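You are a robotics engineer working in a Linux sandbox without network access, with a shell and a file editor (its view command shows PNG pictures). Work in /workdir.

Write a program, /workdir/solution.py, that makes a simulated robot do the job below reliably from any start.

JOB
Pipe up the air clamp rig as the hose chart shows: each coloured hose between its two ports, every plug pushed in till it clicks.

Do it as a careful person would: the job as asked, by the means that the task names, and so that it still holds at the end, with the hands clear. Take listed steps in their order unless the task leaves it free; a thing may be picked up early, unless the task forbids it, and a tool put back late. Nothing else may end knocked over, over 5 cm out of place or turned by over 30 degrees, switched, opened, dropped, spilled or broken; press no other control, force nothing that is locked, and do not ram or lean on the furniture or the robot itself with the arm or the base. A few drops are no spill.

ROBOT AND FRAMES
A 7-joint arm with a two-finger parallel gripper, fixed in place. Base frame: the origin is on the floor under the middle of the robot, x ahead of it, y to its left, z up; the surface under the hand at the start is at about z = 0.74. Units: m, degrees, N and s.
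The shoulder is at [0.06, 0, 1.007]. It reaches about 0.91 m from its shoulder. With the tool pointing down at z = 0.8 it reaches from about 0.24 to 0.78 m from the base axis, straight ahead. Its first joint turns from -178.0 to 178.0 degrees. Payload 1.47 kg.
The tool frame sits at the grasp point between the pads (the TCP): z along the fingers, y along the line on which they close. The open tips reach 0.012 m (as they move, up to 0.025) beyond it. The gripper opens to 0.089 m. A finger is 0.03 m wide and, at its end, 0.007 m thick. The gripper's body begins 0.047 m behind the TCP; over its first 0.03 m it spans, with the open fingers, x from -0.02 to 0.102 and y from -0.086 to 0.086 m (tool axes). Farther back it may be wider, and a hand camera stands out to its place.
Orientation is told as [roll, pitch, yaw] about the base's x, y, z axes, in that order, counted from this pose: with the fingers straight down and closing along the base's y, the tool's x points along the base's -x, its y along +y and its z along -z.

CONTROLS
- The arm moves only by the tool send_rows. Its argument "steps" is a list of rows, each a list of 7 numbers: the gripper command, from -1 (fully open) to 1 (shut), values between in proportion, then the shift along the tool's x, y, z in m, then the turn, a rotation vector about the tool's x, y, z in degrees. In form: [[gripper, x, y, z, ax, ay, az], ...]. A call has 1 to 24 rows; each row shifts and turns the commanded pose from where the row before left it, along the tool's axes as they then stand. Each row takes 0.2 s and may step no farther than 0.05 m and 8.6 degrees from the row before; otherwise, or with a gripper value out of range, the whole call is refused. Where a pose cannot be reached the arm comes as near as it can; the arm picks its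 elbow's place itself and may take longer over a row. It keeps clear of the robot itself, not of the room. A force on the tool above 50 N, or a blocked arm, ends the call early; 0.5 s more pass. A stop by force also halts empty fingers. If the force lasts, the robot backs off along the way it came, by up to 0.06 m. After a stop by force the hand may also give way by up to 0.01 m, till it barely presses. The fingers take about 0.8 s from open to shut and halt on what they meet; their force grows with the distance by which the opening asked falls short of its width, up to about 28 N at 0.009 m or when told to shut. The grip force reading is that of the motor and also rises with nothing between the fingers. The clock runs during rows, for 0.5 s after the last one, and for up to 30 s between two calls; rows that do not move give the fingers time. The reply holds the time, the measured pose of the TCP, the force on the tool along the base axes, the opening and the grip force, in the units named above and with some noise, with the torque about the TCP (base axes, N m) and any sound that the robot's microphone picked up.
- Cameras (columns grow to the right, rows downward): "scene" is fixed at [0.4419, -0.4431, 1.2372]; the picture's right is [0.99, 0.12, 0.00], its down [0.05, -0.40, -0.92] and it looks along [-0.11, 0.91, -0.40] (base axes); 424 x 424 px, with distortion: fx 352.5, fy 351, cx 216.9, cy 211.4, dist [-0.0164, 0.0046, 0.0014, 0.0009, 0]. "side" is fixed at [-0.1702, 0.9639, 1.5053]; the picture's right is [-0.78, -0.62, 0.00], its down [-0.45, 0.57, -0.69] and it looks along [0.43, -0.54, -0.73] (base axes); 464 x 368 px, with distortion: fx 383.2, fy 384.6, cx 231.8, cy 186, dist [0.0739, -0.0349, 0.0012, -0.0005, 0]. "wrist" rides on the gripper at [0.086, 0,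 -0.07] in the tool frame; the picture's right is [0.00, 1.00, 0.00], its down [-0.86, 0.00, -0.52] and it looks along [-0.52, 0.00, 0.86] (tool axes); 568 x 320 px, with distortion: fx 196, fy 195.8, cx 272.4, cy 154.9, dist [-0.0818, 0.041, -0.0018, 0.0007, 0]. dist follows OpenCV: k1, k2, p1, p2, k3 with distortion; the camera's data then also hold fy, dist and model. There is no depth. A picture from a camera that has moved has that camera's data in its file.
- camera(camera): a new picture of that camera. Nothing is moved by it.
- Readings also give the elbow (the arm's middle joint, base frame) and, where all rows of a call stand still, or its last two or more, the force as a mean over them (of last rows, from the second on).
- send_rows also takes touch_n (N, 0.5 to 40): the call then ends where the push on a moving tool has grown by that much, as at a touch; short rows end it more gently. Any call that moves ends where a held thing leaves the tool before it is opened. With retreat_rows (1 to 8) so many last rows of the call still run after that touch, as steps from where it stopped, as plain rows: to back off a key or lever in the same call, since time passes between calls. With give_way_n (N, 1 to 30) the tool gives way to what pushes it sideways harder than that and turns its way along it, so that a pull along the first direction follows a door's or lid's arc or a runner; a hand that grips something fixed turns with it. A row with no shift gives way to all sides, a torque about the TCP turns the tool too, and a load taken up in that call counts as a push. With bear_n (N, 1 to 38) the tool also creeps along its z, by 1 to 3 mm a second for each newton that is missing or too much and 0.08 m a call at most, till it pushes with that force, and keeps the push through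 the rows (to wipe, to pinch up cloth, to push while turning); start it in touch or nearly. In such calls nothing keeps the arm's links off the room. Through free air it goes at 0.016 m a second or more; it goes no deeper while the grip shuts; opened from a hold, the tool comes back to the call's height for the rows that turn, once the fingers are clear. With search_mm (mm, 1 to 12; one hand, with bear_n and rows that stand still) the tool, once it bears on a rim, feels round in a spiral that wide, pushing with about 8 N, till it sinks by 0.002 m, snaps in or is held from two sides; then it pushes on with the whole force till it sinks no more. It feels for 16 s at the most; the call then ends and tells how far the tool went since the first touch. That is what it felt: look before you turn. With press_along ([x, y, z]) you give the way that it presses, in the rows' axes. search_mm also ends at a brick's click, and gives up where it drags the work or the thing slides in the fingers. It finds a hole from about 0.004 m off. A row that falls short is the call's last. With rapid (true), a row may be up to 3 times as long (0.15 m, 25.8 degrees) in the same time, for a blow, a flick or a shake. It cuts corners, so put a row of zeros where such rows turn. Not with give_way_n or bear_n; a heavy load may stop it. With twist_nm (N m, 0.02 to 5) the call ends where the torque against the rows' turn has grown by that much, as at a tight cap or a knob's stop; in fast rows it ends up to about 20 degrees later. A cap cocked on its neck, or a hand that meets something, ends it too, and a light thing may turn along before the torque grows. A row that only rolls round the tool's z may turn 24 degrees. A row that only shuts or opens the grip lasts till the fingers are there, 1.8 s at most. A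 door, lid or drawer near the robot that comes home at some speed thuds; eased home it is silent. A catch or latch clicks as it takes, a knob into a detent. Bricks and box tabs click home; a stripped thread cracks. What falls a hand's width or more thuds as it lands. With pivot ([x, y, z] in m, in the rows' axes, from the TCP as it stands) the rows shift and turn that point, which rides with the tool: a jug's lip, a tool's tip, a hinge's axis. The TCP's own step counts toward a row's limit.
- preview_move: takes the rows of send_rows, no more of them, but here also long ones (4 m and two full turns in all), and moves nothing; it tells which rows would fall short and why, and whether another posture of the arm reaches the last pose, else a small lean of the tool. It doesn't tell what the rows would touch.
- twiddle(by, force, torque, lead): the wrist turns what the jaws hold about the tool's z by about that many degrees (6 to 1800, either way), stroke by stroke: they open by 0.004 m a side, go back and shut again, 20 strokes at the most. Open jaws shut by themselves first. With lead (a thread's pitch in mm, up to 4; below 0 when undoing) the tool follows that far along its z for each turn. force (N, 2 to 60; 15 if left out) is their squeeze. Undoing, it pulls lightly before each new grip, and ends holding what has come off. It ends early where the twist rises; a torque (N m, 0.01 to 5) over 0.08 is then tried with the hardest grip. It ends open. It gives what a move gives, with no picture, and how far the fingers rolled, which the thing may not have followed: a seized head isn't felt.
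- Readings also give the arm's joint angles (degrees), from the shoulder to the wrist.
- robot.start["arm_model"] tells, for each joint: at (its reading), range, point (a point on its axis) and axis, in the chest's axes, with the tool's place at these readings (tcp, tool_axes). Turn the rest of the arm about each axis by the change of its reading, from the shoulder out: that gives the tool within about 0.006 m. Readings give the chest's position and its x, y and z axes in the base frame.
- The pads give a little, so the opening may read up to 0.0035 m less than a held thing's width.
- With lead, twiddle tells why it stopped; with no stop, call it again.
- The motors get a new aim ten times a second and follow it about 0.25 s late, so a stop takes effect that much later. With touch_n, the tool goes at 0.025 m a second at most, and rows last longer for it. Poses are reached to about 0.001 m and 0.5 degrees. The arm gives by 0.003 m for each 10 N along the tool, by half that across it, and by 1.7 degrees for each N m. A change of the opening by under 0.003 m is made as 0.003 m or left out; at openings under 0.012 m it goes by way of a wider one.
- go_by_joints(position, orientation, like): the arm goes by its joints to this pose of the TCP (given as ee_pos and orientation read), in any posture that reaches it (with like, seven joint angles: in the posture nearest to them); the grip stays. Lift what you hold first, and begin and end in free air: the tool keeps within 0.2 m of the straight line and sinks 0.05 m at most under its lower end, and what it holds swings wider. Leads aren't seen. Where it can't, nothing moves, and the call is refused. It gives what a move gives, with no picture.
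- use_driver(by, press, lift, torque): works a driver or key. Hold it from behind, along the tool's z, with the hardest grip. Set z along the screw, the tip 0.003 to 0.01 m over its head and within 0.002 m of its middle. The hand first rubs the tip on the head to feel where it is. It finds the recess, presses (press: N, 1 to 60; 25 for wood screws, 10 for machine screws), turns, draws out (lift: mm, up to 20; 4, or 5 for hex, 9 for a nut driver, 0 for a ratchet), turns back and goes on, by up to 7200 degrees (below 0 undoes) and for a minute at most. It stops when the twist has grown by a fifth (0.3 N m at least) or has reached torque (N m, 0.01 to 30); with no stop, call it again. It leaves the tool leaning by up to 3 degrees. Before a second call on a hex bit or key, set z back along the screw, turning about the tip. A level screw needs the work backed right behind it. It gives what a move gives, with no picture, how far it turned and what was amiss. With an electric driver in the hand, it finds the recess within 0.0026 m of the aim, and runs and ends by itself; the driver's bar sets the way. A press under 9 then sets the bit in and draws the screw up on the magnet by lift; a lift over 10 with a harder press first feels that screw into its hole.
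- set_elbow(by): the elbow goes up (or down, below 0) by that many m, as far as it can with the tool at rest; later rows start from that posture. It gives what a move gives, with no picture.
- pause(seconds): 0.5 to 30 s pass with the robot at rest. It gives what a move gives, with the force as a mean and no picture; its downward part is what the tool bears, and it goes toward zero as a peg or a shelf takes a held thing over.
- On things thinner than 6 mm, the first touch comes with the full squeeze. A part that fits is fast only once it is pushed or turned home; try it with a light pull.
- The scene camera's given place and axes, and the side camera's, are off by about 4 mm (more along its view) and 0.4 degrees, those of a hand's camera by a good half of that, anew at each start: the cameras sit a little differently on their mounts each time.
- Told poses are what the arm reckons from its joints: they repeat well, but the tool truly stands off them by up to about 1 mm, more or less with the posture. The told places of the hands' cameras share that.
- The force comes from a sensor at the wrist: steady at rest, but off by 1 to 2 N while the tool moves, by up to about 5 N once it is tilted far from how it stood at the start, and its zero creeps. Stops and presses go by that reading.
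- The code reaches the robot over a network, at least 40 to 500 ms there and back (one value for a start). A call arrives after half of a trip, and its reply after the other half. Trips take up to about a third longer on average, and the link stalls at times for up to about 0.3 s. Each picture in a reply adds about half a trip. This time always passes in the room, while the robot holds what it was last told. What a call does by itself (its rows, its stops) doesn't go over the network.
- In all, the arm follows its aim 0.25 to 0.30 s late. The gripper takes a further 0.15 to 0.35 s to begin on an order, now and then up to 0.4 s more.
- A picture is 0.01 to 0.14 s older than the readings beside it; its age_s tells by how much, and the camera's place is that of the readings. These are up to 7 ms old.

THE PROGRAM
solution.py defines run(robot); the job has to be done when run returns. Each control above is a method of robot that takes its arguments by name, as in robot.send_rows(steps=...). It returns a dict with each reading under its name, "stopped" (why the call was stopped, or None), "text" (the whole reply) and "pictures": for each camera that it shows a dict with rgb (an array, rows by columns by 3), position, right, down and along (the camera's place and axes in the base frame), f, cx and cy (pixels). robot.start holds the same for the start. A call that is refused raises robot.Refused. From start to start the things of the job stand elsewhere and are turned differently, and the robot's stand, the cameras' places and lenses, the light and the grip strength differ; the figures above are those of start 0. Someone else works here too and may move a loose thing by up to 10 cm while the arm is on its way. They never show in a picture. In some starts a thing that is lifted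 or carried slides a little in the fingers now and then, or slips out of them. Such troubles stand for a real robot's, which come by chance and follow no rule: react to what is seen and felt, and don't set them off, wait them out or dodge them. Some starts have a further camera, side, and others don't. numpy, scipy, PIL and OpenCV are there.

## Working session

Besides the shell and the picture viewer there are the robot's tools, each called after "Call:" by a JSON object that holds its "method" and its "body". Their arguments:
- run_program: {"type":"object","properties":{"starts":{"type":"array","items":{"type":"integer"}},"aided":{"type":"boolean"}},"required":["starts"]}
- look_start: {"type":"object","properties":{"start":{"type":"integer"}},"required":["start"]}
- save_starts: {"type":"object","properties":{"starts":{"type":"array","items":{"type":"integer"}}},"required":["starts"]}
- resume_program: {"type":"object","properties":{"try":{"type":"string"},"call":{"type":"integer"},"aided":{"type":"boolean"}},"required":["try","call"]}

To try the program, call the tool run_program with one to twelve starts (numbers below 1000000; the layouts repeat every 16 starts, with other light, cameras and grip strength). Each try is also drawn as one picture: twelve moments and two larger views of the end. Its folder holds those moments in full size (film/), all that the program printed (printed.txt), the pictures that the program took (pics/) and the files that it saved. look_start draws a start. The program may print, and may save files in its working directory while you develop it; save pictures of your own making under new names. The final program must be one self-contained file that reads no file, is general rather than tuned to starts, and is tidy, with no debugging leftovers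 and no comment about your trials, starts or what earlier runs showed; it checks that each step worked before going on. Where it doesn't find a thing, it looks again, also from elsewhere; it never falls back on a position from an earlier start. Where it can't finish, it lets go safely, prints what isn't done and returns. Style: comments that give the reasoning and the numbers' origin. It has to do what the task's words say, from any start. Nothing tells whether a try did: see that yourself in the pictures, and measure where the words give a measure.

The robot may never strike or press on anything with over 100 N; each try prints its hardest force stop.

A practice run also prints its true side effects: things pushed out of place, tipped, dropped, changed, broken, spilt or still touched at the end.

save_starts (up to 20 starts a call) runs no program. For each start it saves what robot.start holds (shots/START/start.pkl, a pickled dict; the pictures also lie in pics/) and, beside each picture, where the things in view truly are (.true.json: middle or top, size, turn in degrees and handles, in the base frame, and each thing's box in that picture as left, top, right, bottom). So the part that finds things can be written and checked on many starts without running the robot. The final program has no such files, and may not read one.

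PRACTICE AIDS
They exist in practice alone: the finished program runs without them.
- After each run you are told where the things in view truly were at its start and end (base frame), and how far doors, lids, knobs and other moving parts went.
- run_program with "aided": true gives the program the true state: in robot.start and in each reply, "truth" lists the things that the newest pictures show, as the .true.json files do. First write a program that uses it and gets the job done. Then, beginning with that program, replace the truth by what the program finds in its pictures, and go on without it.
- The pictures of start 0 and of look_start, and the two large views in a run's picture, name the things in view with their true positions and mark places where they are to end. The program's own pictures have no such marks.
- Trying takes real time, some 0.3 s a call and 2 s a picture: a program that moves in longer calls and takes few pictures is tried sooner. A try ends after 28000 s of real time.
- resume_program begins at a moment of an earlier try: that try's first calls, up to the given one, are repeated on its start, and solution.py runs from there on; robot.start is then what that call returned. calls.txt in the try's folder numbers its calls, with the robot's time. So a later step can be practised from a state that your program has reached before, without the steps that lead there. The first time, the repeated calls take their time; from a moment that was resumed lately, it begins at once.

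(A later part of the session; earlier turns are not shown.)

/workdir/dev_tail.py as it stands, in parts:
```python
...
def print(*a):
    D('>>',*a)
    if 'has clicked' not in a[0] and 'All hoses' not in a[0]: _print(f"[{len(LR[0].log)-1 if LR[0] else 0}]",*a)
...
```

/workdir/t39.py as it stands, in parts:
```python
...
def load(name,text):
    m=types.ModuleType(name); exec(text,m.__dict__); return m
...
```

```bash
cd /workdir && cat src/57_scene.py
```

```text
# ------------------------------------------------------------------------------- the planning

CROWDED = 4.0  # mm of hose in the hand's way; a tube across one finger's tip makes 12


def hindrance(crowding):
    """The cost of hose in the way: a brush is cheap, but more than that spoils a plug's grasp."""
    return crowding + 30.0 * (crowding >= CROWDED)


class Scene:
    """What a round of pictures shows, and which holds are to be had in it.

    By colour it has each hose's ports, those of them that are free, its seated ends and its
    loose plugs. lacks names the hoses with a plug that doesn't show."""

    def __init__(self, views, rig, arm, chart, filled):
        self.views, self.rig, self.arm = views, rig, arm
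        self.clouds = carve(views, rig)
        self.lines = {colour: centre_line(cloud) for colour, cloud in self.clouds.items()}
        homes = rig.ports - NUT_FRONT * rig.inward
        self.solid = np.vstack([rig.skin()] + [
            homes[port] + lattice((-0.0075, 0.0075, -0.016, 0.016, -0.006, 0.006), 6) @ rig.axes
            for port in filled])
        self.ports, self.free, self.ends, self.loose = {}, {}, {}, {}
        for colour in COLOURS:
            self.ports[colour] = [port for port in chart if chart[port] == colour]
            free = self.free[colour] = [port for port in self.ports[colour] if port not in filled]
            self.ends[colour] = [homes[port] for port in self.ports[colour] if port in filled]
            plugs = find_plugs(colour, self.clouds[colour], views, rig) if free else []
            self.loose[colour] = [self.unwound(plug) for plug in plugs if all(
                np.linalg.norm(plug.pos - homes[port]) > 0.018 for port in filled)][:len(free)]
        self.lacks = [name for name in COLOURS if len(self.loose[name]) < len(self.free[name])]

    def side(self, colour):
        """1 if a hose has yet to reach the right one of its ports, -1 the left one, 0 both."""
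        return sum(1 if port == max(self.ports[colour]) else -1 for port in self.free[colour])

    def unwound(self, plug):
        """Counts a plug's yaw so that turning it to face the rig bends its hose into a plain U."""
        usual = self.rig.yaw - 90.0 * self.side(plug.colour)
        plug.yaw = usual + wrap(plug.yaw - usual)
        return plug

    def known(self, colour):
        """The places of a hose's plugs, loose or seated."""
        return [plug.pos for plug in self.loose[colour]] + self.ends[colour]

    def last_seen(self, colour):
        """A stand-in for a plug that doesn't show, or None: the far end of its hose's line."""
        line = self.lines[colour]
        if len(line) < 10:
            return None
        # Gaps of up to 40 mm, as under another hose, are bridged at three times their width.
        steps = distance_matrix(line, line)
        steps = np.where(steps < 0.01, steps, 3.0 * steps) * (steps < 0.04)
        start = np.linalg.norm(line - (self.known(colour) + [line.mean(0)])[0], axis=1).argmin()
        along = np.nan_to_num(dijkstra(steps, indices=start), posinf=0.0)
        end, before = line[along.argmax()], line[np.abs(along - along.max() + 0.04).argmin()]
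        return self.unwound(Plug(colour, end, bearing(end - before)))

    @remembered
    def others(self, colour):
        """The centre lines and loose plugs of all hoses but that one."""
        return np.vstack([points for name in COLOURS if name != colour for points in
                          [self.lines[name]] + [plug.bulk() for plug in self.loose[name]]])

    def crowding(self, grasp, hoses):
        """How many mm of hose are in a grasp's way; inf if something rigid is."""
        if np.any(grasp.distances(self.solid) < 0.002):
            return np.inf
        # Each point stands for 4 mm of hose.
        return 4.0 * ramp(grasp.distances(hoses) - TUBE_RADIUS, 0.001, -0.0015).sum()

    def covering(self, plug, hoses):
        """How many mm of hose lie over a plug's nose, where they would be lifted with it."""
        box = (-TIP - 0.002, 0.0, -0.007, 0.007, -1.0, -0.003)
        axes = tool_axes(plug.yaw, 0, -plug.rise)
        return 4.0 * np.sum(box_distances(hoses, plug.pos, axes, [box]) < 0)

    def swing(self, grasp, winding):
        """The elbow's swing for a grasp and for the way down to it."""
        return max(self.arm.swing(pos, grasp.yaw + 360.0 * winding, grasp.roll, grasp.pitch)
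                   for pos in (grasp.pos, grasp.pos - 0.06 * grasp.down))

    @remembered
    def port_swing(self, port, winding, roll):
        """The elbow's swing with a held plug home in a port."""
        yaw = self.rig.yaw + 360.0 * winding
        pos = self.rig.ports[port] - 0.012 * self.rig.inward - 0.019 * tool_axes(yaw, roll)[:, 2]
        return self.arm.swing(pos, yaw, roll)

    def effort(self, swing, winding):
        """The cost of a posture. Swung by about 60 degrees, the arm no longer follows its rows."""
        if swing > 58.0:
            return np.inf
        return (swing / 15.0) ** 2 + 0.5 * (winding != self.arm.winding)

    def route(self, grasp, port):
        """The cost, winding and roll of the easiest way for the arm from a grasp to a port. The
        winding can't change with a hose in the hand. A roll about the plug's axis leans the
        wrist towards the shoulder, which brings far ports within reach."""
        routes = []
        for winding in (0, -1):
            pick = self.swing(grasp, winding) if grasp else 0.0
            routes += [(self.effort(max(pick, self.port_swing(port, winding, roll)), winding)
                        + abs(roll) / 15.0, winding, roll) for roll in (0.0, 15.0, -15.0)]
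        return min(routes)

    @remembered
    def plug_grasps(self, plug):
        """The ways to take a plug by its sleeve, the cheapest first: each with its cost, how many
        mm of hose it would take along on top of the plug, and the grasp."""
        own = self.lines[plug.colour]
        hoses = np.vstack([self.others(plug.colour),
                           own[np.linalg.norm(own - plug.pos, axis=1) > 0.04]])
        covering, ways = self.covering(plug, hoses), []
        # The pads are 30 mm wide: 4.5 mm behind the sleeve's middle, they hold all of it and
        # stay 6 mm short of the collar when it is home.
        for (back, ahead), slack, roll, lean in itertools.product(
                ((0.0045, 0.0), (0.01, 0.0), (0.0045, 0.01), (0.0045, 0.025)),
                (0.006, 0.003, 0.012), (0.0, 8.0, -8.0), (0.0, 5.0, 10.0)):
            pitch = float(np.clip(-plug.rise * (abs(plug.rise) > 4.0), -25.0, 0.0)) - lean
            grasp = Grasp(self.rig, plug.pos - back * plug.axis, SLEEVE_RADIUS, plug.yaw, slack,
                          roll, pitch, ahead)
            # The pads must pass the axis, and the plug must lie so that a pitch can level it.
            if grasp.bite > 0.0025 and -28.0 < plug.rise + pitch < 10.0:
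                cost = 200 * (back - 0.0045 + ahead + abs(slack - 0.006)) + abs(roll) / 3 + lean / 4
                ways.append((cost + hindrance(self.crowding(grasp, hoses)),
                             covering + 4.0 * grasp.enclosed(hoses), grasp))
        return sorted((way for way in ways if np.isfinite(way[0])), key=lambda way: way[0])

    def plug_grasp(self, plug, port):
        """The cost of the best grasp of a plug that is meant for a port, the grasp, its route."""
        best = (np.inf, None, None)
        for cost, taken_along, grasp in self.plug_grasps(plug):
            cost += hindrance(taken_along)
            if cost < best[0]:
                route = self.route(grasp, port)
                best = min(best, (cost + route[0], grasp, route), key=lambda way: way[0])
        return best

    def arched(self, colour, pos, margin):
        """Whether a place is inside the arch that a hose makes between its ports, widened by a
        margin. The arch is taken as two straight legs and a half circle."""
        left, right = PORT_ALONG[self.ports[colour]]
        radius = (right - left) / 2
        legs = (HOSE_LENGTH - np.pi * radius) / 2 + 0.033  # the plugs stand out by 33 mm
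        along, inward, _ = self.rig.local(pos)
        return np.hypot(along - left - radius, max(-inward - legs, 0.0)) < radius + margin

    def fenced(self, colour, plug, port):
        """Whether that arch has a plug inside and its port outside. If the plug's hose runs under
        the arch, it would be wound round it."""
        left, right = self.ports[colour]
        return self.arched(colour, plug.pos, 0.0) and not left < port < right

    def fences(self, plug, port):
        """The cost of the finished arches that stand between a plug and its port."""
        return 10.0 * sum(self.fenced(name, plug, port) for name in COLOURS if not self.free[name])

    def mates(self, plug):
        return [other for other in self.loose[plug.colour] if other is not plug]

    def aftermath(self, plug, port):
        """The cost of what taking a plug to a port leaves for later: other hoses' plugs under
        its arch, and its own hose's other plug wherever that is dragged."""
        rig, colour = self.rig, plug.colour
        cost = 4.0 * (len(self.free[colour]) - 1)  # a hose is finished before the next is begun
        for other in (other for name in COLOURS if name != colour for other in self.loose[name]):
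            # The fingers need 30 mm beside a plug.
            under = self.arched(colour, other.pos, 0.03) > self.arched(colour, other.pos, -0.03)
            cost += 6.0 * (under or self.fenced(colour, other, self.port_for(other)))
        for mate in self.mates(plug):
            # Friction holds the U anywhere from nearly shut to 210 mm wide. The wider it is, the
            # farther out its end lies and the more that points outward.
            last = sum(self.ports[colour]) - port
            side, along = np.sign(last - port), PORT_ALONG[port]
            width = np.clip(0.03 + 0.8 * side * (rig.local(mate.pos)[0] - along), 0.02, 0.21)
            pos = rig.point(along + side * width, -max(0.03, 0.6 * width - 0.01), SLEEVE_RADIUS)
            yaw = rig.yaw - 370.0 * side * (width - SLACK_WIDTH)
            cost += self.prospect(Plug(colour, pos, yaw), last) + 10.0 * (width < 0.04)
        return cost

    def port_for(self, plug):
        """Which of its hose's free ports a plug is for: left to left, so that no loop forms."""
        mates = self.mates(plug)
        rest = mates[0].pos if mates else self.lines[plug.colour].mean(0)
        right = np.cross(plug.axis + sum(mate.axis for mate in mates), UP)
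        return self.free[plug.colour][0 if (rest - plug.pos) @ right > 0 else -1]

    @remembered
    def tube_grasps(self, colour):
        """Grasps on a hose's tube, 12 mm apart, each facing more or less towards the rig and
        with the cost of what it has to push aside or take along."""
        line, cloud, grasps = self.lines[colour], self.clouds[colour], []
        taken = np.zeros(len(line), bool)
        for k, point in enumerate(line):
            if taken[k] or any(np.linalg.norm(point - pos) < 0.031 for pos in self.known(colour)):
                continue
            away = np.linalg.norm(line - point, axis=1)
            taken |= away < 0.012
            # Only a straight piece will do: at a crossing or a tight bend the heading is unsure.
            piece = (line[away < 0.02] - line[away < 0.02].mean(0))[:, :2]
            spread, directions = np.linalg.eigh(piece.T @ piece)
            if len(piece) < 6 or spread[1] < 12 * spread[0]:
                continue
            yaw = self.rig.yaw + (bearing(directions[:, 1]) - self.rig.yaw + 90.0) % 180.0 - 90.0
            # The cloud is too tall, so the tube is taken to lie at its foot.
            foot = np.percentile(cloud[np.linalg.norm(cloud - point, axis=1) < 0.02, 2], 10)
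            centre = np.r_[point[:2], max(foot, self.rig.bench + TUBE_RADIUS)]
            hoses, ways = np.vstack([self.others(colour), line[away > 0.03]]), []
            for slack in (0.006, 0.003, 0.011):
                grasp = Grasp(self.rig, centre, TUBE_RADIUS, yaw, slack)
                # A second tube would be pinched as well, and seldom comes along.
                ways.append((500.0 * abs(slack - 0.006) + 3.0 * self.crowding(grasp, hoses)
                             + 40.0 * (grasp.enclosed(hoses) > 0), grasp))
            grasps.append(min(ways, key=lambda way: way[0]))
        return [(cost, grasp) for cost, grasp in grasps if np.isfinite(cost)]

    def raised_leg(self, colour, grasp):
        """If a grasp is on the leg that comes down from a seated plug, the level vector to it
        from where the tube leaves that plug; else None."""
        for end in self.ends[colour]:
            leg = grasp.centre - end + 0.025 * self.rig.inward
            if np.all(np.abs(self.rig.axes @ leg) < [0.045, 0.145, PORT_HEIGHT - 0.008]):
                return leg * [1, 1, 0]
        return None

    def leeway(self, grasp, way):
        """How far the hand can go along a heading. A finished hose is stiff in its own plane: it
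        gives by 20 mm, which is as far as the fingers stand out from their middle. One that is
        between the fingers holds them back whichever way they go."""
        arches = np.vstack([self.lines[name] for name in COLOURS if not self.free[name]]
                           + [grasp.centre + heading(way)])
        if grasp.enclosed(arches):
            return 0.02
        ahead, aside = ((arches - grasp.centre) @ heading(way + turn) for turn in (0.0, 90.0))
        return max(ahead[(np.abs(aside) < 0.008) & (ahead > -0.008)].min(), 0.02)

    def drawing(self, colour, grasp, shift, turn):
        """The cost of drawing a hose along by a shift and a turn, and the winding for it."""
        end = Grasp(self.rig, grasp.centre + shift, grasp.width / 2, grasp.yaw + turn, 0.0,
                    grasp.roll, grasp.pitch)
        cost, winding = min(
            (self.effort(max(self.swing(grasp, winding), self.swing(end, winding)), winding),
             winding) for winding in (0, -1))
        return cost / 2 + 0.1 * self.crowding(end, self.others(colour)), winding

    def prospect(self, plug, port):
        """What it would cost to take a plug to its port if it were laid there."""
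        # It won't land just there, so the fingers get 12 mm a side to spare.
        grasp = Grasp(self.rig, plug.pos, SLEEVE_RADIUS, plug.yaw, 0.012)
        hoses = self.others(plug.colour)
        crowding = self.crowding(grasp, hoses) + self.covering(plug, hoses)
        # Without a route, it would have to be drawn once more.
        return (min(self.route(grasp, port)[0], 20.0) + min(0.3 * crowding, 25.0)
                + self.fences(plug, port)
                + 20.0 * ramp(self.rig.distance(plug.pos + TIP * plug.axis), 0.015, 0.0))

    def strain(self, colour, hold, tail, end):
        """The cost of leaving a hose held at one place, with tail metres of it running on to its
        plug at another. It is springy: drawn out far from a seated end, its U opens and throws
        the plug off the bench."""
        # The bench's front edge runs 0.31 m before the ports.
        depth = -self.rig.local(np.array([hold, end]))[:, 1]
        if not self.ends[colour]:
            return 200.0 * np.maximum(depth - [0.28, 0.22], 0.0).sum()
        taut = np.linalg.norm(hold - self.ends[colour][0]) - 0.75 * (HOSE_LENGTH - tail)
        return 400.0 * np.maximum(np.r_[depth - [0.23, 0.17], taut], 0.0).sum()

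    def swings(self, plug, grasp, leg):
        """The move from a hold on the raised leg that leaves a seated plug. That can only be
        swung about it. If that is the way the U's spring pulls its loose end, the end follows
        and goes half as far again."""
        width = (plug.pos - grasp.centre + leg) @ self.rig.along
        # 10 degrees inside the tangent, the leg stays slack.
        way = bearing(leg) + 100.0 * np.sign(SLACK_WIDTH * np.sign(width) - width)
        shift = min(0.03, self.leeway(grasp, way)) * heading(way)
        pos = plug.pos + 1.5 * (shift @ self.rig.along) * self.rig.along
        yield 15.0 + 30.0 * ramp(np.linalg.norm(leg), 0.06, 0.03), shift, 0.0, pos

    def tows(self, plug, grasp):
        """The moves from a hold on the loose part of a hose: each with its cost, the hand's shift
        and turn, and where the plug is expected after it."""
        lever = (plug.pos - grasp.centre) * [1, 1, 0]
        tail, back = np.linalg.norm(lever), bearing(-lever)
        # Held near the plug, the hose steers it. From farther back on its leg it can tow or
        # shove it, and from elsewhere at best stir it. Its spring takes some of that back.
        ways, turns, follows, cost = range(-150, 181, 30), [0.0], 0.8, 40.0 * tail
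        if tail > 0.18 or lever @ plug.axis < 0.8 * tail:
            ways, follows, cost = (0, 50, -50), 0.4, cost + 25.0
        elif tail > 0.1:
            ways = (0, 25, -25, 180, 160, -160)
        elif tail < 0.06:
            # Facing straight away from the shoulder, a plug can be taken in either winding. It
            # is turned 10 degrees past that, as its hose turns it back a little.
            facing = self.arm.azimuth(plug.pos) - plug.yaw
            turns.append(float(np.clip(facing + 10.0 * np.sign(facing), -70.0, 70.0)))
        for way, turn in itertools.product(ways, turns):
            for far in np.unique(np.minimum([0.04, 0.06, 0.09], self.leeway(grasp, back + way))):
                shift = far * heading(back + way)
                pos = grasp.centre + follows * shift - tail * heading(back + turn)
                strain = self.strain(plug.colour, grasp.centre + shift, tail, pos)
                yield cost + strain + 10.0 * far + abs(way) / 60.0, shift, turn, pos

    def shifts(self, plug):
        """Ways to draw a plug that can't go to its port to where it can, by its sleeve or its
        tube: each with its cost, grasp, shift, turn and winding."""
        colour, port, level = plug.colour, self.port_for(plug), self.rig.bench + SLEEVE_RADIUS
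        holds = [(2.0 + cost, grasp) for cost, grasp in self.tube_grasps(colour)]
        if plug in self.loose[colour]:
            # A hose that is taken along springs back when the fingers open.
            holds += [(cost + min(taken_along, 6.0), grasp)
                      for cost, taken_along, grasp in self.plug_grasps(plug)
                      if cost < 25.0 and np.isfinite(self.drawing(colour, grasp, 0.0, 0.0)[0])][:1]
        for cost, grasp in holds:
            leg = self.raised_leg(colour, grasp)
            moves = self.tows(plug, grasp) if leg is None else self.swings(plug, grasp, leg)
            for extra, shift, turn, pos in moves:
                effort, winding = self.drawing(colour, grasp, shift, turn)
                if np.isfinite(effort):
                    then = self.prospect(Plug(colour, np.r_[pos[:2], level], plug.yaw + turn), port)
                    yield cost + extra + effort + then, grasp, shift, turn, winding

    def fetches(self, end):
        """Ways to bring back a hose that runs off the bench's front edge: its tube is lifted
        there and swung in towards its free port, so that the tail comes round in a U."""
        rig = self.rig
        side = self.side(end.colour) or np.sign(PORT_ALONG[self.port_for(end)]
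                                                - rig.local(end.pos)[0])
        shift = 0.1 * rig.inward + 0.1 * side * rig.along + 0.06 * UP
        for cost, grasp in self.tube_grasps(end.colour):
            turn = float(np.clip(wrap(rig.yaw - 60.0 * side - end.yaw), -130.0, 130.0))
            effort, winding = self.drawing(end.colour, grasp, shift, turn)
            away = np.linalg.norm(grasp.centre - end.pos)
            yield cost + effort + 200.0 * abs(away - 0.04), grasp, shift, turn, winding

    def headroom(self, colour, start, goal, yaws):
        """The least height of the TCP at which the hand and a held plug pass over everything
        from start to goal, by 8 mm."""
        points = np.vstack([self.solid, self.others(colour) + TUBE_RADIUS * UP])
        boxes = np.array(hand_boxes(0.03) + [(-0.037, 0.03, -0.008, 0.008, 0.0, 0.027)])
        height = self.rig.bench
        for share in np.linspace(0, 1, int(np.linalg.norm(goal - start) / 0.015) + 2):
            pos, yaw = start + share * (goal - start), yaws[0] + share * (yaws[1] - yaws[0])
            near = points_near(points, pos, 0.14)
            local = ((near - pos) @ tool_axes(yaw))[:, None, :2]
            under = np.maximum(boxes[:, 0:4:2] - local, local - boxes[:, 1:4:2]).max(-1) < 0.006
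            height = np.max((near[:, 2:] + boxes[:, 5] + 0.008)[under], initial=height)
        return height
```

```bash
cd /workdir && cat src/60_job.py
```

```text
# ---------------------------------------------------------------------------------- the job

PARTED = 0.024  # an opening that frees a plug and still fits between its neighbours
CLEAR = 0.15  # a height of the TCP over the bench at which the tips pass over all hoses

Push = collections.namedtuple("Push", "pos axes force travel")


class Job:
    """The steps of the job, and what is known of its progress."""

    def __init__(self, robot):
        self.robot = robot
        self.arm = Arm(robot)
        self.mount = np.zeros(6)  # the wrist camera's error, as View takes it
        self.rig = None
        self.chart = {}  # port: colour, as it should be
        self.filled = {}  # port: colour, where a plug is in the bore
        self.clicked = set()  # those of them that are home
        self.presses = collections.Counter()  # port: how often its plug was pressed once more
        self.tried = []  # where grasps have failed
        self.rounds = 0
        self.idle = 0  # rounds since the last click
        self.dice = np.random.default_rng(0)
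        self.rest = None  # where to lay down what the hand holds
        self.zero = self.arm.force  # what the force reads in free air

    def look(self):
        return View(self.robot.camera(camera="wrist")["pictures"]["wrist"], self.arm, self.mount)

    def travel(self, pos, yaw, pitch=0.0):
        """Goes to a place in free air, facing as near to yaw as is easy."""
        arm = self.arm
        if abs(arm.reply["joint angles"][4]) > 8.0:  # joint 5 rests at 0 with the elbow upright
            arm.straighten(arm.yaw)
        arm.move(pos, arm.easy_yaw(pos, yaw), pitch=pitch)

    def look_from(self, pos, yaw, pitch=0.0):
        self.travel(pos, yaw + 360.0 * self.arm.winding, pitch)
        return self.look()

    def find_rig(self):
        """Sweeps round the robot, from where the hand stands, till the row of collars shows."""
        first = self.arm.azimuth(self.arm.pos)
        spots = []
        for radius, height in ((0.44, 0.27), (0.52, 0.24), (0.34, 0.30)):
            for turn in (0, -25, 25, -50, 50, -80, 80):
                azimuth = float(np.clip(first + turn, -130.0, 130.0))
                pos = self.arm.shoulder * [1, 1, 0] + radius * heading(azimuth)
                view = self.look_from(pos + (BENCH_ABOUT + height) * UP, azimuth)
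                spots += collar_spots(view, BENCH_ABOUT + PORT_HEIGHT)
                rig, met = match_rig(spots, BENCH_ABOUT)
                if met.sum() >= 8:  # the ports' spacing is uneven, so that can't be chance
                    return rig
        raise GiveUp("the rig was not found")

    def calibrate(self):
        """Fits the rig and the camera's mount to the bores, seen from near at several angles.
        True if they are met to within a pixel."""
        rig, sightings = self.rig, []
        # Turned and pitched views tell the mount's error from the rig's place.
        stations = ((0.27, -0.10, 0, 0), (0.12, -0.10, 0, 0), (0.10, -0.09, -40, 0),
                    (0.0, -0.09, 0, 12), (-0.03, -0.09, 0, -15), (-0.10, -0.09, -35, 0),
                    (-0.25, -0.09, 25, 0), (-0.22, -0.10, 0, 0))
        for along, inward, turn, pitch in stations:
            view = self.look_from(rig.point(along, inward, 0.125), rig.yaw + turn, pitch)
            for port, mouth in enumerate(rig.ports):
                if unit(mouth - view.pos) @ rig.inward > 0.5:  # within 60 degrees of head on
                    pixel = find_bore(view, rig, port, 0.014)
                    if pixel is not None:
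                        sightings.append((view, port, pixel))
        self.arm.shift(0.1 * UP)
        if len(sightings) < 15:  # three readings for each of the ten unknowns
            return False
        self.rig, self.mount, miss = fit_rig(rig, sightings)
        return miss < 1.0

    def find_chart(self):
        """Reads the chart behind the rig, from more places till two readings agree."""
        rig, readings = self.rig, []
        for along, inward, up in ((0.0, 0.0, 0.3), (0.06, 0.03, 0.3), (-0.07, 0.0, 0.28),
                                  (0.13, 0.0, 0.3), (0.03, -0.06, 0.28), (-0.14, 0.02, 0.31),
                                  (0.2, 0.02, 0.31), (0.0, 0.05, 0.32)):
            reading = read_chart(self.look_from(rig.point(along, inward, up), rig.yaw, -42.0), rig)
            if reading is not None and reading in readings:
                return dict(enumerate(reading))
            readings.append(reading)
        raise GiveUp("the chart can't be read")

    def survey(self, earlier=()):
        """Looks over the bench from two rows of places, from two others if given earlier views,
        and checks the plugs that are in. The places lie so that three or more see each spot."""
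        rig, arm = self.rig, self.arm
        if earlier:
            stations = [(along, -0.25, 0.2) for along in (-0.42, -0.22, 0.0, 0.22, 0.44)]
            stations += [(along, -0.09, 0.17) for along in (0.44, 0.29, 0.15, 0.0, -0.15, -0.32)]
        else:
            stations = [(along, -0.16, 0.17) for along in (-0.32, -0.16, 0.0, 0.16, 0.32)]
            stations += [(along, -0.05, 0.15) for along in (0.36, 0.22, 0.07, -0.08, -0.24)]
        first = np.argmin([np.linalg.norm(rig.point(*place) - arm.pos) for place in stations])
        views = list(earlier) + [self.look_from(rig.point(*place), rig.yaw)
                                 for place in stations[first:] + stations[:first]]
        for port in list(self.filled):
            if sum(find_bore(view, rig, port, 0.003) is not None for view in views) > 1:
                print(f"The {self.filled.pop(port)} plug is not in {PORT_NAMES[port]}.")
                self.clicked.discard(port)
            # Two presses that found a plug home count for more than its picture.
            elif self.presses[port] < 2 and sticks_out(self.filled[port], views, rig, port):
                self.clicked.discard(port)
        return Scene(views, rig, arm, self.chart, self.filled)

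    def hover(self, grasp, winding):
        """Brings the hand over a grasp in that winding, well above the rig. Returns its yaw."""
        rig, arm = self.rig, self.arm
        yaw = grasp.yaw + 360.0 * winding
        if abs(yaw - arm.yaw) > 150.0:
            # A large turn of the hand is made where its camera sweeps clear of the chart.
            place = rig.point(np.clip(rig.local(grasp.pos)[0], -0.2, 0.3), -0.12, 0.2)
            self.travel(place, arm.yaw)
            arm.straighten(np.clip(yaw, arm.azimuth(place) - 335.0, arm.azimuth(place) - 25.0))
        over = grasp.pos * [1, 1, 0] + (rig.bench + CLEAR) * UP - 0.03 * heading(yaw)
        azimuth, radius = arm.azimuth(over), np.linalg.norm((over - arm.shoulder)[:2])
        if yaw > azimuth - 12.0 and radius < 0.53:
            # This near, the upper arm leans back, and a swing to the right would run joint 1
            # into its stop. Begun farther out, the swing takes the elbow round the front.
            outside = over + (0.53 - radius) * heading(azimuth)
            self.travel(outside, yaw)
            arm.move(outside, azimuth + 10.0)
            arm.move(over, yaw, grasp.roll)
        else:
            self.travel(over, yaw)
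        return yaw

    def look_closely(self, scene, plug, grasp, yaw):
        """Fits a plug anew from three places close over it."""
        ahead, aside = heading(yaw), heading(yaw + 90.0)
        places = [plug.pos + 0.04 * side * aside - 0.025 * ahead + 0.1 * UP for side in (1, -1)]
        places.append(plug.pos - 0.005 * ahead + 0.085 * UP)
        height = max(scene.headroom(plug.colour, place, places[2], (yaw, yaw)) for place in places)
        views = []
        for place in places:
            self.arm.move(np.r_[place[:2], max(place[2], height)], yaw, grasp.roll, grasp.pitch)
            views.append(self.look())
        found, met = plug.fitted(views, self.rig)
        # The survey is good to 2 mm, so more than 8 means that it has been moved or mistaken.
        if met < 0.55 or np.linalg.norm(found.pos - plug.pos) > 0.008:
            raise Setback(f"the {plug.colour} plug is not where it was")
        return found

    def take(self, grasp, yaw):
        """Comes down on a grasp along the fingers, shuts them and checks what they hold."""
        arm = self.arm
        arm.set_gap(grasp.gap)
        above = max(arm.pos[2] - grasp.pos[2], 0.04) / -grasp.down[2]
        pose = (yaw, grasp.roll, grasp.pitch)
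        if not arm.move(grasp.entry - above * grasp.down, *pose):
            raise Setback("the arm doesn't reach the grasp")
        arm.move(grasp.entry, *pose, touch_n=5)
        # The tips may stop on the bench itself, but a tube under them leaves them 5 mm short.
        if np.linalg.norm(arm.pos - grasp.entry) > 0.0025:
            raise Setback("something is under the fingers")
        if np.any(grasp.entry != grasp.pos):
            if not arm.move(np.r_[grasp.pos[:2], arm.pos[2]], *pose, touch_n=6):
                raise Setback("something is behind the fingers")
        arm.set_gap(0.0)
        if arm.gap < grasp.width - 0.003:  # the pads give by up to that much
            raise Setback(f"the fingers shut to {1000 * arm.gap:.1f} mm")
        self.rest = (grasp.pos - 0.008 * grasp.down, *pose)

    def carry(self, pos, *pose):
        """Moves with a hose in hand, gently enough to notice if it catches or slips out."""
        width = self.arm.gap
        there = self.arm.move(pos, *pose, touch_n=5)
        if self.arm.gap < width - 0.003:
            self.rest = None
            raise Setback("the hose slipped out")
        if not there:
            raise Setback("the hose has caught on something" if self.arm.reply["stopped"]
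                          else "the arm can't carry it there")

    def let_go(self):
        """Lays down what the hand holds, opens it and lifts it; True if it is clear then."""
        arm = self.arm
        if self.rest is not None:
            pos, *pose = self.rest
            height = max(arm.pos[2], pos[2])
            # A stem that may be in a bore comes out straight first.
            if self.rig.local(arm.pos)[1] > -0.06 and arm.pos[2] > pos[2] + 0.01:
                arm.shift(-0.02 * self.rig.inward, touch_n=8)
            if arm.move(np.r_[pos[:2], height], *pose, touch_n=5):
                arm.move(pos, *pose, touch_n=5)
            else:
                arm.shift((pos[2] - arm.pos[2]) * UP, touch_n=5)
        self.rest = None
        arm.set_gap(PARTED)
        return self.withdraw()

    def withdraw(self):
        """Lifts the open hand out from among the hoses; False if one keeps holding on to it.

        A finished hose is stiff in its own plane. If it presses on a finger, friction takes it
        up with the hand, and as it swings up it draws tight and kinks. So the hand gives way to
        any drag, which lets the hose fall, before it goes on."""
        rig, arm = self.rig, self.arm
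        for _ in range(15):
            along, inward, up = rig.local(arm.pos)
            # Under 0.11 m, a sideways move could brush a seated plug with the tips.
            if up < 0.11:
                arm.shift((up - 0.115) / -arm.axes[2, 2] * arm.axes[:, 2], touch_n=3)
            else:
                arm.move(rig.point(along, min(inward, -0.05), max(up, CLEAR)), touch_n=3)
            # The hand's tilt alone changes the reading by up to 1.5 N.
            if np.linalg.norm(arm.force - self.zero) > 2.0:
                self.give_way()
            elif up >= 0.11 and not arm.reply["stopped"]:
                return True
        return False

    def give_way(self):
        """Goes along with a sideways push till it lets up, and on till the hand is free of it."""
        arm, way = self.arm, self.rig.inward  # which slackens any finished hose
        for _ in range(6):
            push = (arm.force - self.zero) * [1, 1, 0]
            if np.linalg.norm(push) < 1.0:
                break
            way = unit(push)
            arm.nudge(0.003 * way)
        # Under 0.08 m there may be a seated plug between the fingers, with 9 mm of play.
        if self.rig.local(arm.pos)[2] < 0.08:
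            arm.shift(0.003 * way, touch_n=4)
            return
        arm.shift(0.012 * way, touch_n=4)
        # A hose that runs aslant between the fingers stays wedged unless they part for a moment.
        arm.set_gap(PARTED + 0.024)
        arm.set_gap(PARTED)

    def push(self, tare, first, enough):
        """Pushes towards a port in steps till it clicks, the force is 41 N or enough(force,
        travel since the first touch) says so. Then it takes the force off, and tells how it ended.

        The arm gives by 0.4 mm a newton, and nearly as much sideways and down, which would jam
        the stem. So each step yields to the force across the bore, and adds as much to the aim's
        lead across it as the 5 N of that step will bend the arm."""
        arm, inward = self.arm, self.rig.inward
        across = np.eye(3) - np.outer(inward, inward)
        arm.heard, aim, step, touches = "", arm.pos, first * inward, []
        while True:
            went = arm.nudge(step)
            aim, force = aim + step, arm.force - tare
            push = -force @ inward
            touches += [arm.pos @ inward] * int(push > 2.5)
            end = Push(arm.pos, arm.axes, push, np.ptp(touches or [0.0]))
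            if not went or arm.clicked or push > 41.0 or enough(push, end.travel):
                arm.nudge(arm.pos - aim if went else -0.003 * inward)
                return end
            step = (min(0.003, (45.0 - push) * 0.0004) * inward
                    + across @ (0.0005 * force + 5.0 / max(push, 15.0) * (aim - arm.pos)))

    def bring(self, scene, plug, hold, port, yaw, roll):
        """Carries the held plug in front of its port and measures there how it lies in the
        fingers. Returns the place of the port's mouth."""
        rig, arm, mouth = self.rig, self.arm, self.rig.ports[port]
        pose = (yaw, roll, hold.pitch)
        # A tip that lies under the rig has to come out backwards before it can rise.
        under = rig.local(plug.pos + TIP * plug.axis)[1] + 0.006
        if under > 0.0:
            back = min(under / max(plug.axis @ rig.inward, 0.5), 0.06) * heading(plug.yaw)
            self.carry(arm.pos - back + 0.003 * UP, arm.yaw, arm.roll, arm.pitch)
        # From one of these places to the next, what lies behind the tip moves by some 12 pixels.
        places = [hold.aim(mouth - back * rig.inward + up * UP, pose, rig.inward)
                  for back, up in ((0.07, 0.006), (0.043, 0.0), (0.024, 0.0))]
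        height = max(places[0][2], scene.headroom(plug.colour, arm.pos, places[0], (arm.yaw, yaw)))
        self.carry(np.r_[arm.pos[:2], height], arm.yaw, arm.roll, arm.pitch)
        self.carry(np.r_[places[0][:2], height], *pose)
        views = []
        for place in places:
            self.carry(place, *pose)
            views.append(self.look())
        if not hold.see(views):
            raise Setback("the plug's nut doesn't show where it should")
        # Seen from here, the bore also corrects the arm's own error. Its height rests as much
        # on the camera's mount as on that, so half of the change is taken.
        bore = find_bore(views[-1], rig, port, 0.004)
        if bore is None:
            return mouth
        return mouth + (views[-1].on_plane(bore, mouth, rig.inward) - mouth) * [1.0, 1.0, 0.5]

    def plug_in(self, hold, mouth, yaw, roll):
        """Feels the held plug into the bore before it and pushes it on; True if it clicks.

        The collar's face stops the tip dead. In a bore it is 7 mm deep before the force is 15 N,
        and home at 14 mm. Past 17 mm the plug is sliding back in the fingers, which would soon
        meet the collar."""
        arm, inward = self.arm, self.rig.inward
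        pose = (yaw, roll, hold.pitch)

        def depth():
            return (arm.pos + arm.axes @ tip - mouth) @ inward

        def stuck(force, travel):
            return force > 15.0 and (depth() < 0.0055 or travel < 0.001)

        for _ in range(10):
            if not hold.fit:
                raise Setback("the plug has shifted in the fingers")
            # The aim is 0.4 mm high, as the first newtons of the push bend the arm down.
            self.carry(hold.aim(mouth - 0.005 * inward + 0.0004 * UP, pose, inward), *pose)
            tip, tare = hold.best_tip(arm.axes, inward), arm.force
            end = self.push(tare, 0.01, lambda *felt: depth() > 0.017 or stuck(*felt))
            if not arm.clicked and end.force < 2.5:
                raise Setback("the plug doesn't reach the port")
            if arm.clicked or depth() > 0.015:
                return arm.clicked
            if stuck(end.force, end.travel):
                # A stem that has jammed early in its bore holds on against a light pull.
                arm.nudge(-0.003 * inward)
                if (arm.force - tare) @ inward < 3.0:
                    hold.missed(end.pos, end.axes, mouth, inward)
                    arm.nudge(-0.003 * inward)
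                    continue
            # With the load off, the wrist has straightened, and the stem goes in more easily.
            self.push(tare, 0.003, lambda *felt: depth() > 0.017)
            return arm.clicked
        raise Setback("the plug doesn't find the bore")

    def pipe(self, scene, plug, port, grasp, route):
        """Takes one plug to its port."""
        winding = route[1]
        plug = self.look_closely(scene, plug, grasp, self.hover(grasp, winding))
        _, grasp, route = scene.plug_grasp(plug, port)
        if grasp is None or route[1] != winding:
            raise Setback(f"the {plug.colour} plug can't be taken as planned")
        self.take(grasp, grasp.yaw + 360.0 * winding)
        if self.arm.gap > grasp.width + 0.0015:
            raise Setback("the fingers hold more than the plug")
        hold = Hold(plug, self.arm, np.linalg.norm(grasp.entry - grasp.pos))
        yaw, roll = self.rig.yaw + 360.0 * winding, route[2]
        mouth = self.bring(scene, plug, hold, port, yaw, roll)
        self.filled[port] = plug.colour
        clicked = self.plug_in(hold, mouth, yaw, roll)
        self.rest = None
        self.note(port, clicked)

    def press_home(self, scene, port):
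        """Pushes on a plug that is in its bore but hasn't clicked. The fingers close loosely
        round the tube and bear on the sleeve's back, so that nothing can slide."""
        rig, arm = self.rig, self.arm
        _, winding, roll = scene.route(None, port)
        # Home, the sleeve's taper ends 32 mm before the mouth; out by 14 mm, it is still clear
        # of pads that are 30 mm wide.
        grasp = Grasp(rig, rig.ports[port] - 0.063 * rig.inward - 0.004 * UP, 0.004, rig.yaw,
                      0.011, roll)
        pose = (self.hover(grasp, winding), roll)
        arm.set_gap(grasp.gap)
        arm.move(grasp.pos - 0.06 * grasp.down, *pose)
        if not arm.move(grasp.pos, *pose, touch_n=5):
            raise Setback(f"something is in the way at {PORT_NAMES[port]}")
        arm.set_gap(grasp.width)
        self.presses[port] += 1
        end = self.push(arm.force, 0.003, lambda *felt: rig.local(arm.pos)[1] > -0.043)
        # With the plug home, the taper stops the TCP 46 mm before the mouth; short of its catch,
        # 51 mm before it. So one whose click went unheard is known as well.
        self.note(port, arm.clicked or -0.048 < rig.local(end.pos)[1] < -0.043)

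    def note(self, port, clicked):
        """Books a push at a port."""
        if not clicked:
            raise Setback(f"no click at {PORT_NAMES[port]}")
        self.clicked.add(port)
        self.idle = -1
        print(f"The {self.chart[port]} hose has clicked into {PORT_NAMES[port]}.")

    def draw(self, grasp, shift, turn, winding):
        """Takes a hose and draws it along: at the shift's height, or else low enough for its
        plug to pass under others."""
        yaw, lean = self.hover(grasp, winding), (grasp.roll, grasp.pitch)
        self.take(grasp, yaw)
        self.rest = None
        # 6 mm up, the tips pass over the tubes that lie on the bench.
        self.carry(grasp.pos + (shift[2] + 0.006) * UP, yaw, *lean)
        self.carry(grasp.pos + shift + 0.006 * UP, yaw + turn, *lean)
        if shift[2] > 0.0:  # set it down rather than drop it
            self.arm.shift(-0.7 * shift[2] * UP, touch_n=3)

    def options(self, scene):
        """All that could be done next, as (cost, place of the hold, function that does it). What
        only moves a hose comes second, and is worked out only if nothing cheap takes one home."""
        ways = [(0.0, self.rig.ports[port], self.press_home, scene, port)
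                for port in self.filled if port not in self.clicked]
        draws = []
        for end in filter(None, map(scene.last_seen, scene.lacks)):
            off_bench = self.rig.local(end.pos)[1] < -0.26  # within 50 mm of the edge
            draws.append((25.0, scene.fetches(end) if off_bench else scene.shifts(end)))
        for plug in itertools.chain(*scene.loose.values()):
            port = scene.port_for(plug)
            later = scene.aftermath(plug, port)
            draws.append((later + 15.0, scene.shifts(plug)))
            cost, grasp, route = scene.plug_grasp(plug, port)
            if grasp is not None:
                ways.append((later + cost + scene.fences(plug, port), grasp.pos, self.pipe,
                             scene, plug, port, grasp, route))
        if all(cost + self.grudge(place) > 28.0 for cost, place, *_ in ways):
            # How a hose follows is hard to foresee. The longer nothing comes of it, the more
            # the choice is left to chance, so that it can't go round in circles.
            ways += [(extra + cost + self.dice.uniform(0.0, 3.0 * self.idle), grasp.pos, self.draw,
                      grasp, *way) for extra, some in draws for cost, grasp, *way in some]
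        return [(cost + self.grudge(place), place, functools.partial(*action))
                for cost, place, *action in ways if np.isfinite(cost)]

    def choose(self, scene):
        """The cheapest option. Before a dear one, it looks from more places."""
        options = self.options(scene)
        if all(cost > (28.0 if scene.lacks else 50.0) for cost, _, _ in options):
            options = self.options(self.survey(scene.views))
        if not options:
            raise GiveUp("no hold is to be had on the remaining hoses")
        return min(options, key=lambda option: option[0])

    def grudge(self, pos):
        """The added cost of a grasp at a place where others have come to nothing."""
        return 12.0 * sum(np.linalg.norm(pos - place) < 0.015 for place in self.tried)

    def step(self):
        """Looks over the bench and does the next thing; False if nothing is left to do."""
        scene = self.survey()
        self.zero = self.arm.force
        if len(self.clicked) == len(self.chart):
            return False
        if self.rounds == 80 or self.idle == 25:  # ten would do if nothing went wrong
            raise GiveUp("more tries don't help")
        _, place, action = self.choose(scene)
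        try:
            action()
        except Setback as setback:
            print(f"Trying again: {setback}.")
            self.tried.append(place)
        if not self.let_go():
            raise GiveUp("a hose holds on to the hand")
        return True

    def work(self):
        """Does the whole job, or raises GiveUp."""
        for _ in range(3):
            self.rig = self.find_rig()
            if self.calibrate():
                break
        else:
            raise GiveUp("the ports can't be made out")
        self.chart = self.find_chart()
        self.arm.set_gap(PARTED)
        while self.step():
            self.rounds += 1
            self.idle += 1

    def finish(self):
        """Leaves the hand open, empty and well above the work."""
        if self.arm.grip > 0.8:
            self.let_go()
        self.arm.shift(0.08 * UP, touch_n=5)


def run(robot):
    job = Job(robot)
    try:
        job.work()
        print("All hoses are piped up as the chart shows.")
    except (GiveUp, robot.Refused) as reason:
        missing = [name for port, name in enumerate(PORT_NAMES) if port not in job.clicked]
        print(f"Not finished: {reason}. Still to be plugged: {', '.join(missing)}.")
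    finally:
        job.finish()
```

```bash
cd /workdir && python3 - <<'E'
import glob,json,numpy as np
import cv2
fs=sorted(glob.glob('runs/035_start65/pics/*_wrist.json'))
for f in fs:
    p=json.load(open(f)); k=int(f.split('/')[-1].split('_')[0])
    if k>=170: print(k,np.round(p['position'],2).tolist(),end=' | ')
E
ls -la final.py; python3 - <<'E'
import cv2,numpy as np
ims=[cv2.imread(f'/workdir/runs/035_start65/film/{n}.png') for n in ('07_831s','08_1028s','09_1339s','10_1664s')]
cv2.imwrite('/workdir/v/f65.png',np.vstack([np.hstack(ims[:2]),np.hstack(ims[2:])]))
E
```

```text
1011 [0.23, 0.55, 0.96] | 1013 [0.12, 0.53, 0.98] | 1015 [0.21, 0.42, 0.98] | 1017 [0.3, 0.32, 0.98] | 1019 [0.39, 0.22, 0.98] | 1021 [0.5, 0.11, 0.98] | 1024 [0.61, 0.16, 0.96] | 1026 [0.51, 0.25, 0.96] | 1028 [0.41, 0.35, 0.96] | 1030 [0.33, 0.45, 0.96] | 1042 [0.21, 0.42, 0.98] | 1044 [0.3, 0.32, 0.98] | 1046 [0.39, 0.22, 0.98] | 1048 [0.5, 0.11, 0.98] | 1050 [0.61, 0.15, 0.96] | 1053 [0.51, 0.25, 0.96] | 1056 [0.41, 0.35, 0.96] | 1058 [0.33, 0.45, 0.96] | 1060 [0.23, 0.55, 0.96] | 1062 [0.12, 0.53, 0.98] | 1076 [0.23, 0.56, 0.96] | 1079 [0.12, 0.53, 0.98] | 1082 [0.21, 0.42, 0.98] | 1084 [0.3, 0.32, 0.98] | 1086 [0.39, 0.22, 0.98] | 1088 [0.5, 0.11, 0.98] | 1091 [0.61, 0.15, 0.96] | 1093 [0.51, 0.25, 0.96] | 1095 [0.41, 0.35, 0.96] | 1097 [0.33, 0.45, 0.96] | 1109 [0.21, 0.42, 0.98] | 1111 [0.3, 0.32, 0.98] | 1113 [0.39, 0.22, 0.98] | 1116 [0.5, 0.11, 0.98] | 1118 [0.61, 0.16, 0.96] | 1120 [0.51, 0.25, 0.96] | 1122 [0.41, 0.35, 0.96] | 1124 [0.33, 0.45, 0.96] | 1126 [0.23, 0.55, 0.96] | 1128 [0.12, 0.53, 0.98] | 1140 [0.21, 0.42, 0.98] | 1142 [0.3, 0.32, 0.98] | 1144 [0.39, 0.22, 0.98] | 1146 [0.5, 0.1, 0.98] | 1148 [0.61, 0.16, 0.96] | 1151 [0.51, 0.25, 0.96] | 1154 [0.41, 0.35, 0.96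] | 1156 [0.33, 0.45, 0.96] | 1158 [0.23, 0.56, 0.96] | 1160 [0.12, 0.53, 0.98] | 1173 [0.21, 0.42, 0.98] | 1175 [0.3, 0.32, 0.98] | 1177 [0.39, 0.22, 0.98] | 1179 [0.5, 0.11, 0.98] | 1181 [0.61, 0.15, 0.96] | 1184 [0.51, 0.25, 0.96] | 1187 [0.41, 0.35, 0.96] | 1189 [0.33, 0.45, 0.96] | 1191 [0.23, 0.56, 0.96] | 1193 [0.12, 0.53, 0.98] | 1211 [0.21, 0.42, 0.98] | 1213 [0.3, 0.32, 0.98] | 1215 [0.39, 0.22, 0.98] | 1217 [0.5, 0.11, 0.98] | 1220 [0.61, 0.15, 0.96] | 1222 [0.51, 0.25, 0.96] | 1224 [0.41, 0.35, 0.96] | 1226 [0.33, 0.45, 0.96] | 1228 [0.23, 0.55, 0.96] | 1230 [0.12, 0.53, 0.98] | 1243 [0.21, 0.42, 0.98] | 1245 [0.3, 0.32, 0.98] | 1247 [0.39, 0.22, 0.98] | 1249 [0.5, 0.11, 0.98] | 1251 [0.61, 0.16, 0.96] | 1254 [0.51, 0.25, 0.96] | 1257 [0.41, 0.35, 0.96] | 1259 [0.33, 0.45, 0.96] | 1261 [0.23, 0.56, 0.96] | 1263 [0.11, 0.53, 0.98] | 1268 [0.13, 0.47, 0.92] | 1270 [0.2, 0.5, 0.92] | 1272 [0.15, 0.51, 0.9] | 1280 [0.17, 0.53, 0.89] | 1282 [0.19, 0.55, 0.88] | 1284 [0.2, 0.56, 0.88] | 1311 [0.18, 0.58, 0.96] | 1314 [0.05, 0.56, 0.98] | 1317 [0.16, 0.44, 0.98] | 1319 [0.28, 0.33, 0.98] | 1321 [0.37, 0.24, 0.98] | 1323 [0.48, 0.15, 0.98] | 1325 [0.58, 0.2, 0.96] | 1327 [0.49, 0.28, 0.96] | 1329 [0.4, 0.37, 0.96] | 1331 [0.3, 0.47, 0.96] | 177 [0.41, 0.35, 0.96] | 180 [0.33, 0.45, 0.96] | 182 [0.23, 0.55, 0.96] | 184 [0.12, 0.53, 0.98] | 186 [0.21, 0.42, 0.98] | 188 [0.3, 0.32, 0.98] | 190 [0.39, 0.22, 0.98] | 193 [0.5, 0.11, 0.98] | 195 [0.61, 0.16, 0.96] | 198 [0.51, 0.25, 0.96] | 208 [0.18, 0.3, 0.92] | 210 [0.26, 0.3, 0.92] | 212 [0.22, 0.32, 0.9] | 221 [0.12, 0.58, 0.89] | 223 [0.14, 0.6, 0.88] | 226 [0.15, 0.61, 0.88] | 250 [0.18, 0.58, 0.96] | 253 [0.05, 0.56, 0.98] | 256 [0.16, 0.44, 0.98] | 258 [0.28, 0.33, 0.98] | 260 [0.37, 0.24, 0.98] | 262 [0.48, 0.15,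 0.98] | 264 [0.58, 0.2, 0.96] | 266 [0.49, 0.28, 0.96] | 269 [0.4, 0.37, 0.96] | 271 [0.3, 0.47, 0.96] | 296 [0.18, 0.58, 0.96] | 298 [0.05, 0.56, 0.98] | 300 [0.16, 0.44, 0.98] | 302 [0.28, 0.33, 0.98] | 304 [0.37, 0.24, 0.98] | 306 [0.48, 0.15, 0.98] | 308 [0.58, 0.2, 0.96] | 310 [0.49, 0.28, 0.96] | 312 [0.4, 0.37, 0.96] | 315 [0.3, 0.47, 0.96] | 318 [0.14, 0.58, 0.92] | 320 [0.15, 0.5, 0.92] | 322 [0.17, 0.54, 0.9] | 331 [0.28, 0.41, 0.89] | 333 [0.3, 0.43, 0.88] | 335 [0.32, 0.44, 0.88] | 354 [0.3, 0.47, 0.96] | 356 [0.18, 0.58, 0.96] | 358 [0.05, 0.56, 0.98] | 360 [0.16, 0.45, 0.98] | 363 [0.28, 0.33, 0.98] | 365 [0.37, 0.24, 0.98] | 367 [0.48, 0.15, 0.98] | 369 [0.58, 0.2, 0.96] | 371 [0.49, 0.28, 0.96] | 373 [0.4, 0.37, 0.96] | 379 [0.45, 0.3, 0.92] | 381 [0.5, 0.23, 0.92] | 383 [0.49, 0.28, 0.9] | 391 [0.44, 0.25, 0.89] | 393 [0.46, 0.26, 0.88] | 395 [0.48, 0.28, 0.88] | 431 [0.51, 0.25, 0.96] | 434 [0.41, 0.35, 0.96] | 436 [0.33, 0.45, 0.96] | 438 [0.23, 0.56, 0.96] | 440 [0.11, 0.53, 0.98] | 443 [0.21, 0.42, 0.98] | 445 [0.3, 0.32, 0.98] | 447 [0.39, 0.22, 0.98] | 449 [0.5, 0.11, 0.98] | 451 [0.61, 0.16, 0.96] | 457 [0.4, 0.37, 0.93] | 459 [0.44, 0.31, 0.93] | 462 [0.44, 0.35, 0.93] | 471 [0.35, 0.34, 0.89] | 473 [0.37, 0.36, 0.88] | 475 [0.38, 0.37, 0.88] | 510 [0.4, 0.37, 0.96] | 512 [0.3, 0.47, 0.96] | 514 [0.18, 0.58, 0.96] | 516 [0.05, 0.56, 0.98] | 518 [0.16, 0.45, 0.98] | 520 [0.28, 0.33, 0.98] | 522 [0.37, 0.24, 0.98] | 524 [0.48, 0.15, 0.98] | 526 [0.58, 0.2, 0.96] | 528 [0.49, 0.28, 0.96] | 531 [0.39, 0.22, 0.92] | 533 [0.4, 0.14, 0.92] | 535 [0.41, 0.19, 0.9] | 544 [0.39, 0.3, 0.88] | 546 [0.41, 0.32, 0.88] | 548 [0.42, 0.34, 0.88] | 562 [0.4, 0.37, 0.96] | 565 [0.3, 0.47, 0.96] | 567 [0.18, 0.58, 0.96] | 569 [0.05, 0.56, 0.98] | 572 [0.16, 0.45, 0.98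] | 574 [0.28, 0.33, 0.98] | 576 [0.37, 0.24, 0.98] | 578 [0.48, 0.15, 0.98] | 580 [0.58, 0.2, 0.96] | 582 [0.49, 0.28, 0.96] | 585 [0.46, 0.24, 0.92] | 587 [0.41, 0.17, 0.92] | 589 [0.45, 0.19, 0.9] | 598 [0.56, 0.13, 0.88] | 600 [0.57, 0.15, 0.87] | 602 [0.59, 0.16, 0.87] | 617 [0.58, 0.2, 0.96] | 620 [0.49, 0.28, 0.96] | 623 [0.4, 0.37, 0.96] | 626 [0.3, 0.47, 0.96] | 629 [0.18, 0.58, 0.96] | 631 [0.05, 0.56, 0.98] | 634 [0.16, 0.45, 0.98] | 636 [0.28, 0.33, 0.98] | 638 [0.37, 0.24, 0.98] | 640 [0.48, 0.15, 0.98] | 643 [0.1, 0.61, 0.92] | 645 [0.15, 0.55, 0.92] | 647 [0.14, 0.59, 0.91] | 656 [0.25, 0.44, 0.88] | 658 [0.27, 0.46, 0.88] | 660 [0.28, 0.48, 0.88] | 678 [0.3, 0.47, 0.96] | 680 [0.18, 0.58, 0.96] | 682 [0.05, 0.56, 0.98] | 685 [0.16, 0.45, 0.98] | 687 [0.28, 0.33, 0.98] | 689 [0.37, 0.24, 0.98] | 691 [0.48, 0.15, 0.98] | 693 [0.58, 0.2, 0.96] | 696 [0.49, 0.28, 0.96] | 698 [0.4, 0.37, 0.96] | 711 [0.18, 0.58, 0.96] | 714 [0.05, 0.56, 0.98] | 717 [0.16, 0.44, 0.98] | 719 [0.28, 0.33, 0.98] | 721 [0.37, 0.24, 0.98] | 723 [0.48, 0.15, 0.98] | 725 [0.58, 0.2, 0.96] | 728 [0.49, 0.28, 0.96] | 730 [0.4, 0.37, 0.96] | 732 [0.3, 0.47, 0.96] | 746 [0.21, 0.42, 0.98] | 748 [0.3, 0.32, 0.98] | 750 [0.39, 0.22, 0.98] | 752 [0.5, 0.11, 0.98] | 754 [0.61, 0.16, 0.96] | 758 [0.51, 0.25, 0.96] | 761 [0.41, 0.35, 0.96] | 763 [0.33, 0.45, 0.96] | 765 [0.23, 0.55, 0.96] | 767 [0.12, 0.53, 0.98] | 780 [0.23, 0.56, 0.96] | 783 [0.11, 0.53, 0.98] | 786 [0.21, 0.42, 0.98] | 788 [0.3, 0.32, 0.98] | 790 [0.39, 0.22, 0.98] | 792 [0.5, 0.11, 0.98] | 796 [0.61, 0.16, 0.96] | 798 [0.51, 0.25, 0.96] | 800 [0.41, 0.35, 0.96] | 802 [0.33, 0.45, 0.96] | 814 [0.23, 0.55, 0.96] | 816 [0.11, 0.53, 0.98] | 818 [0.21, 0.42, 0.98] | 820 [0.3, 0.32, 0.98] | 822 [0.39, 0.22, 0.98] | 824 [0.5, 0.11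, 0.98] | 827 [0.61, 0.15, 0.96] | 829 [0.51, 0.25, 0.96] | 831 [0.41, 0.35, 0.96] | 833 [0.33, 0.45, 0.96] | 846 [0.21, 0.42, 0.98] | 848 [0.3, 0.32, 0.98] | 850 [0.39, 0.22, 0.98] | 852 [0.5, 0.11, 0.98] | 854 [0.61, 0.16, 0.96] | 856 [0.51, 0.25, 0.96] | 858 [0.41, 0.35, 0.96] | 860 [0.33, 0.45, 0.96] | 862 [0.23, 0.56, 0.96] | 864 [0.12, 0.53, 0.98] | 878 [0.23, 0.56, 0.96] | 881 [0.12, 0.53, 0.98] | 884 [0.21, 0.42, 0.98] | 886 [0.3, 0.32, 0.98] | 888 [0.39, 0.22, 0.98] | 890 [0.5, 0.11, 0.98] | 893 [0.61, 0.15, 0.96] | 895 [0.51, 0.25, 0.96] | 897 [0.41, 0.35, 0.96] | 899 [0.33, 0.45, 0.96] | 911 [0.21, 0.42, 0.98] | 913 [0.3, 0.32, 0.98] | 916 [0.39, 0.22, 0.98] | 918 [0.5, 0.1, 0.98] | 920 [0.61, 0.16, 0.96] | 923 [0.51, 0.25, 0.96] | 926 [0.41, 0.35, 0.96] | 928 [0.33, 0.45, 0.96] | 930 [0.23, 0.56, 0.96] | 932 [0.12, 0.53, 0.98] | 944 [0.23, 0.56, 0.96] | 946 [0.11, 0.53, 0.98] | 948 [0.21, 0.42, 0.98] | 950 [0.3, 0.32, 0.98] | 952 [0.39, 0.22, 0.98] | 954 [0.5, 0.11, 0.98] | 956 [0.61, 0.16, 0.96] | 959 [0.51, 0.25, 0.96] | 962 [0.41, 0.35, 0.96] | 964 [0.33, 0.45, 0.96] | 977 [0.21, 0.42, 0.98] | 979 [0.3, 0.32, 0.98] | 981 [0.39, 0.22, 0.98] | 983 [0.5, 0.11, 0.98] | 985 [0.61, 0.15, 0.96] | 988 [0.51, 0.25, 0.96] | 991 [0.41, 0.35, 0.96] | 993 [0.33, 0.45, 0.96] | 995 [0.23, 0.55, 0.96] | 997 [0.12, 0.53, 0.98] | -rw-r--r-- 1 agent agent 92748 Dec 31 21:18 final.py
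```

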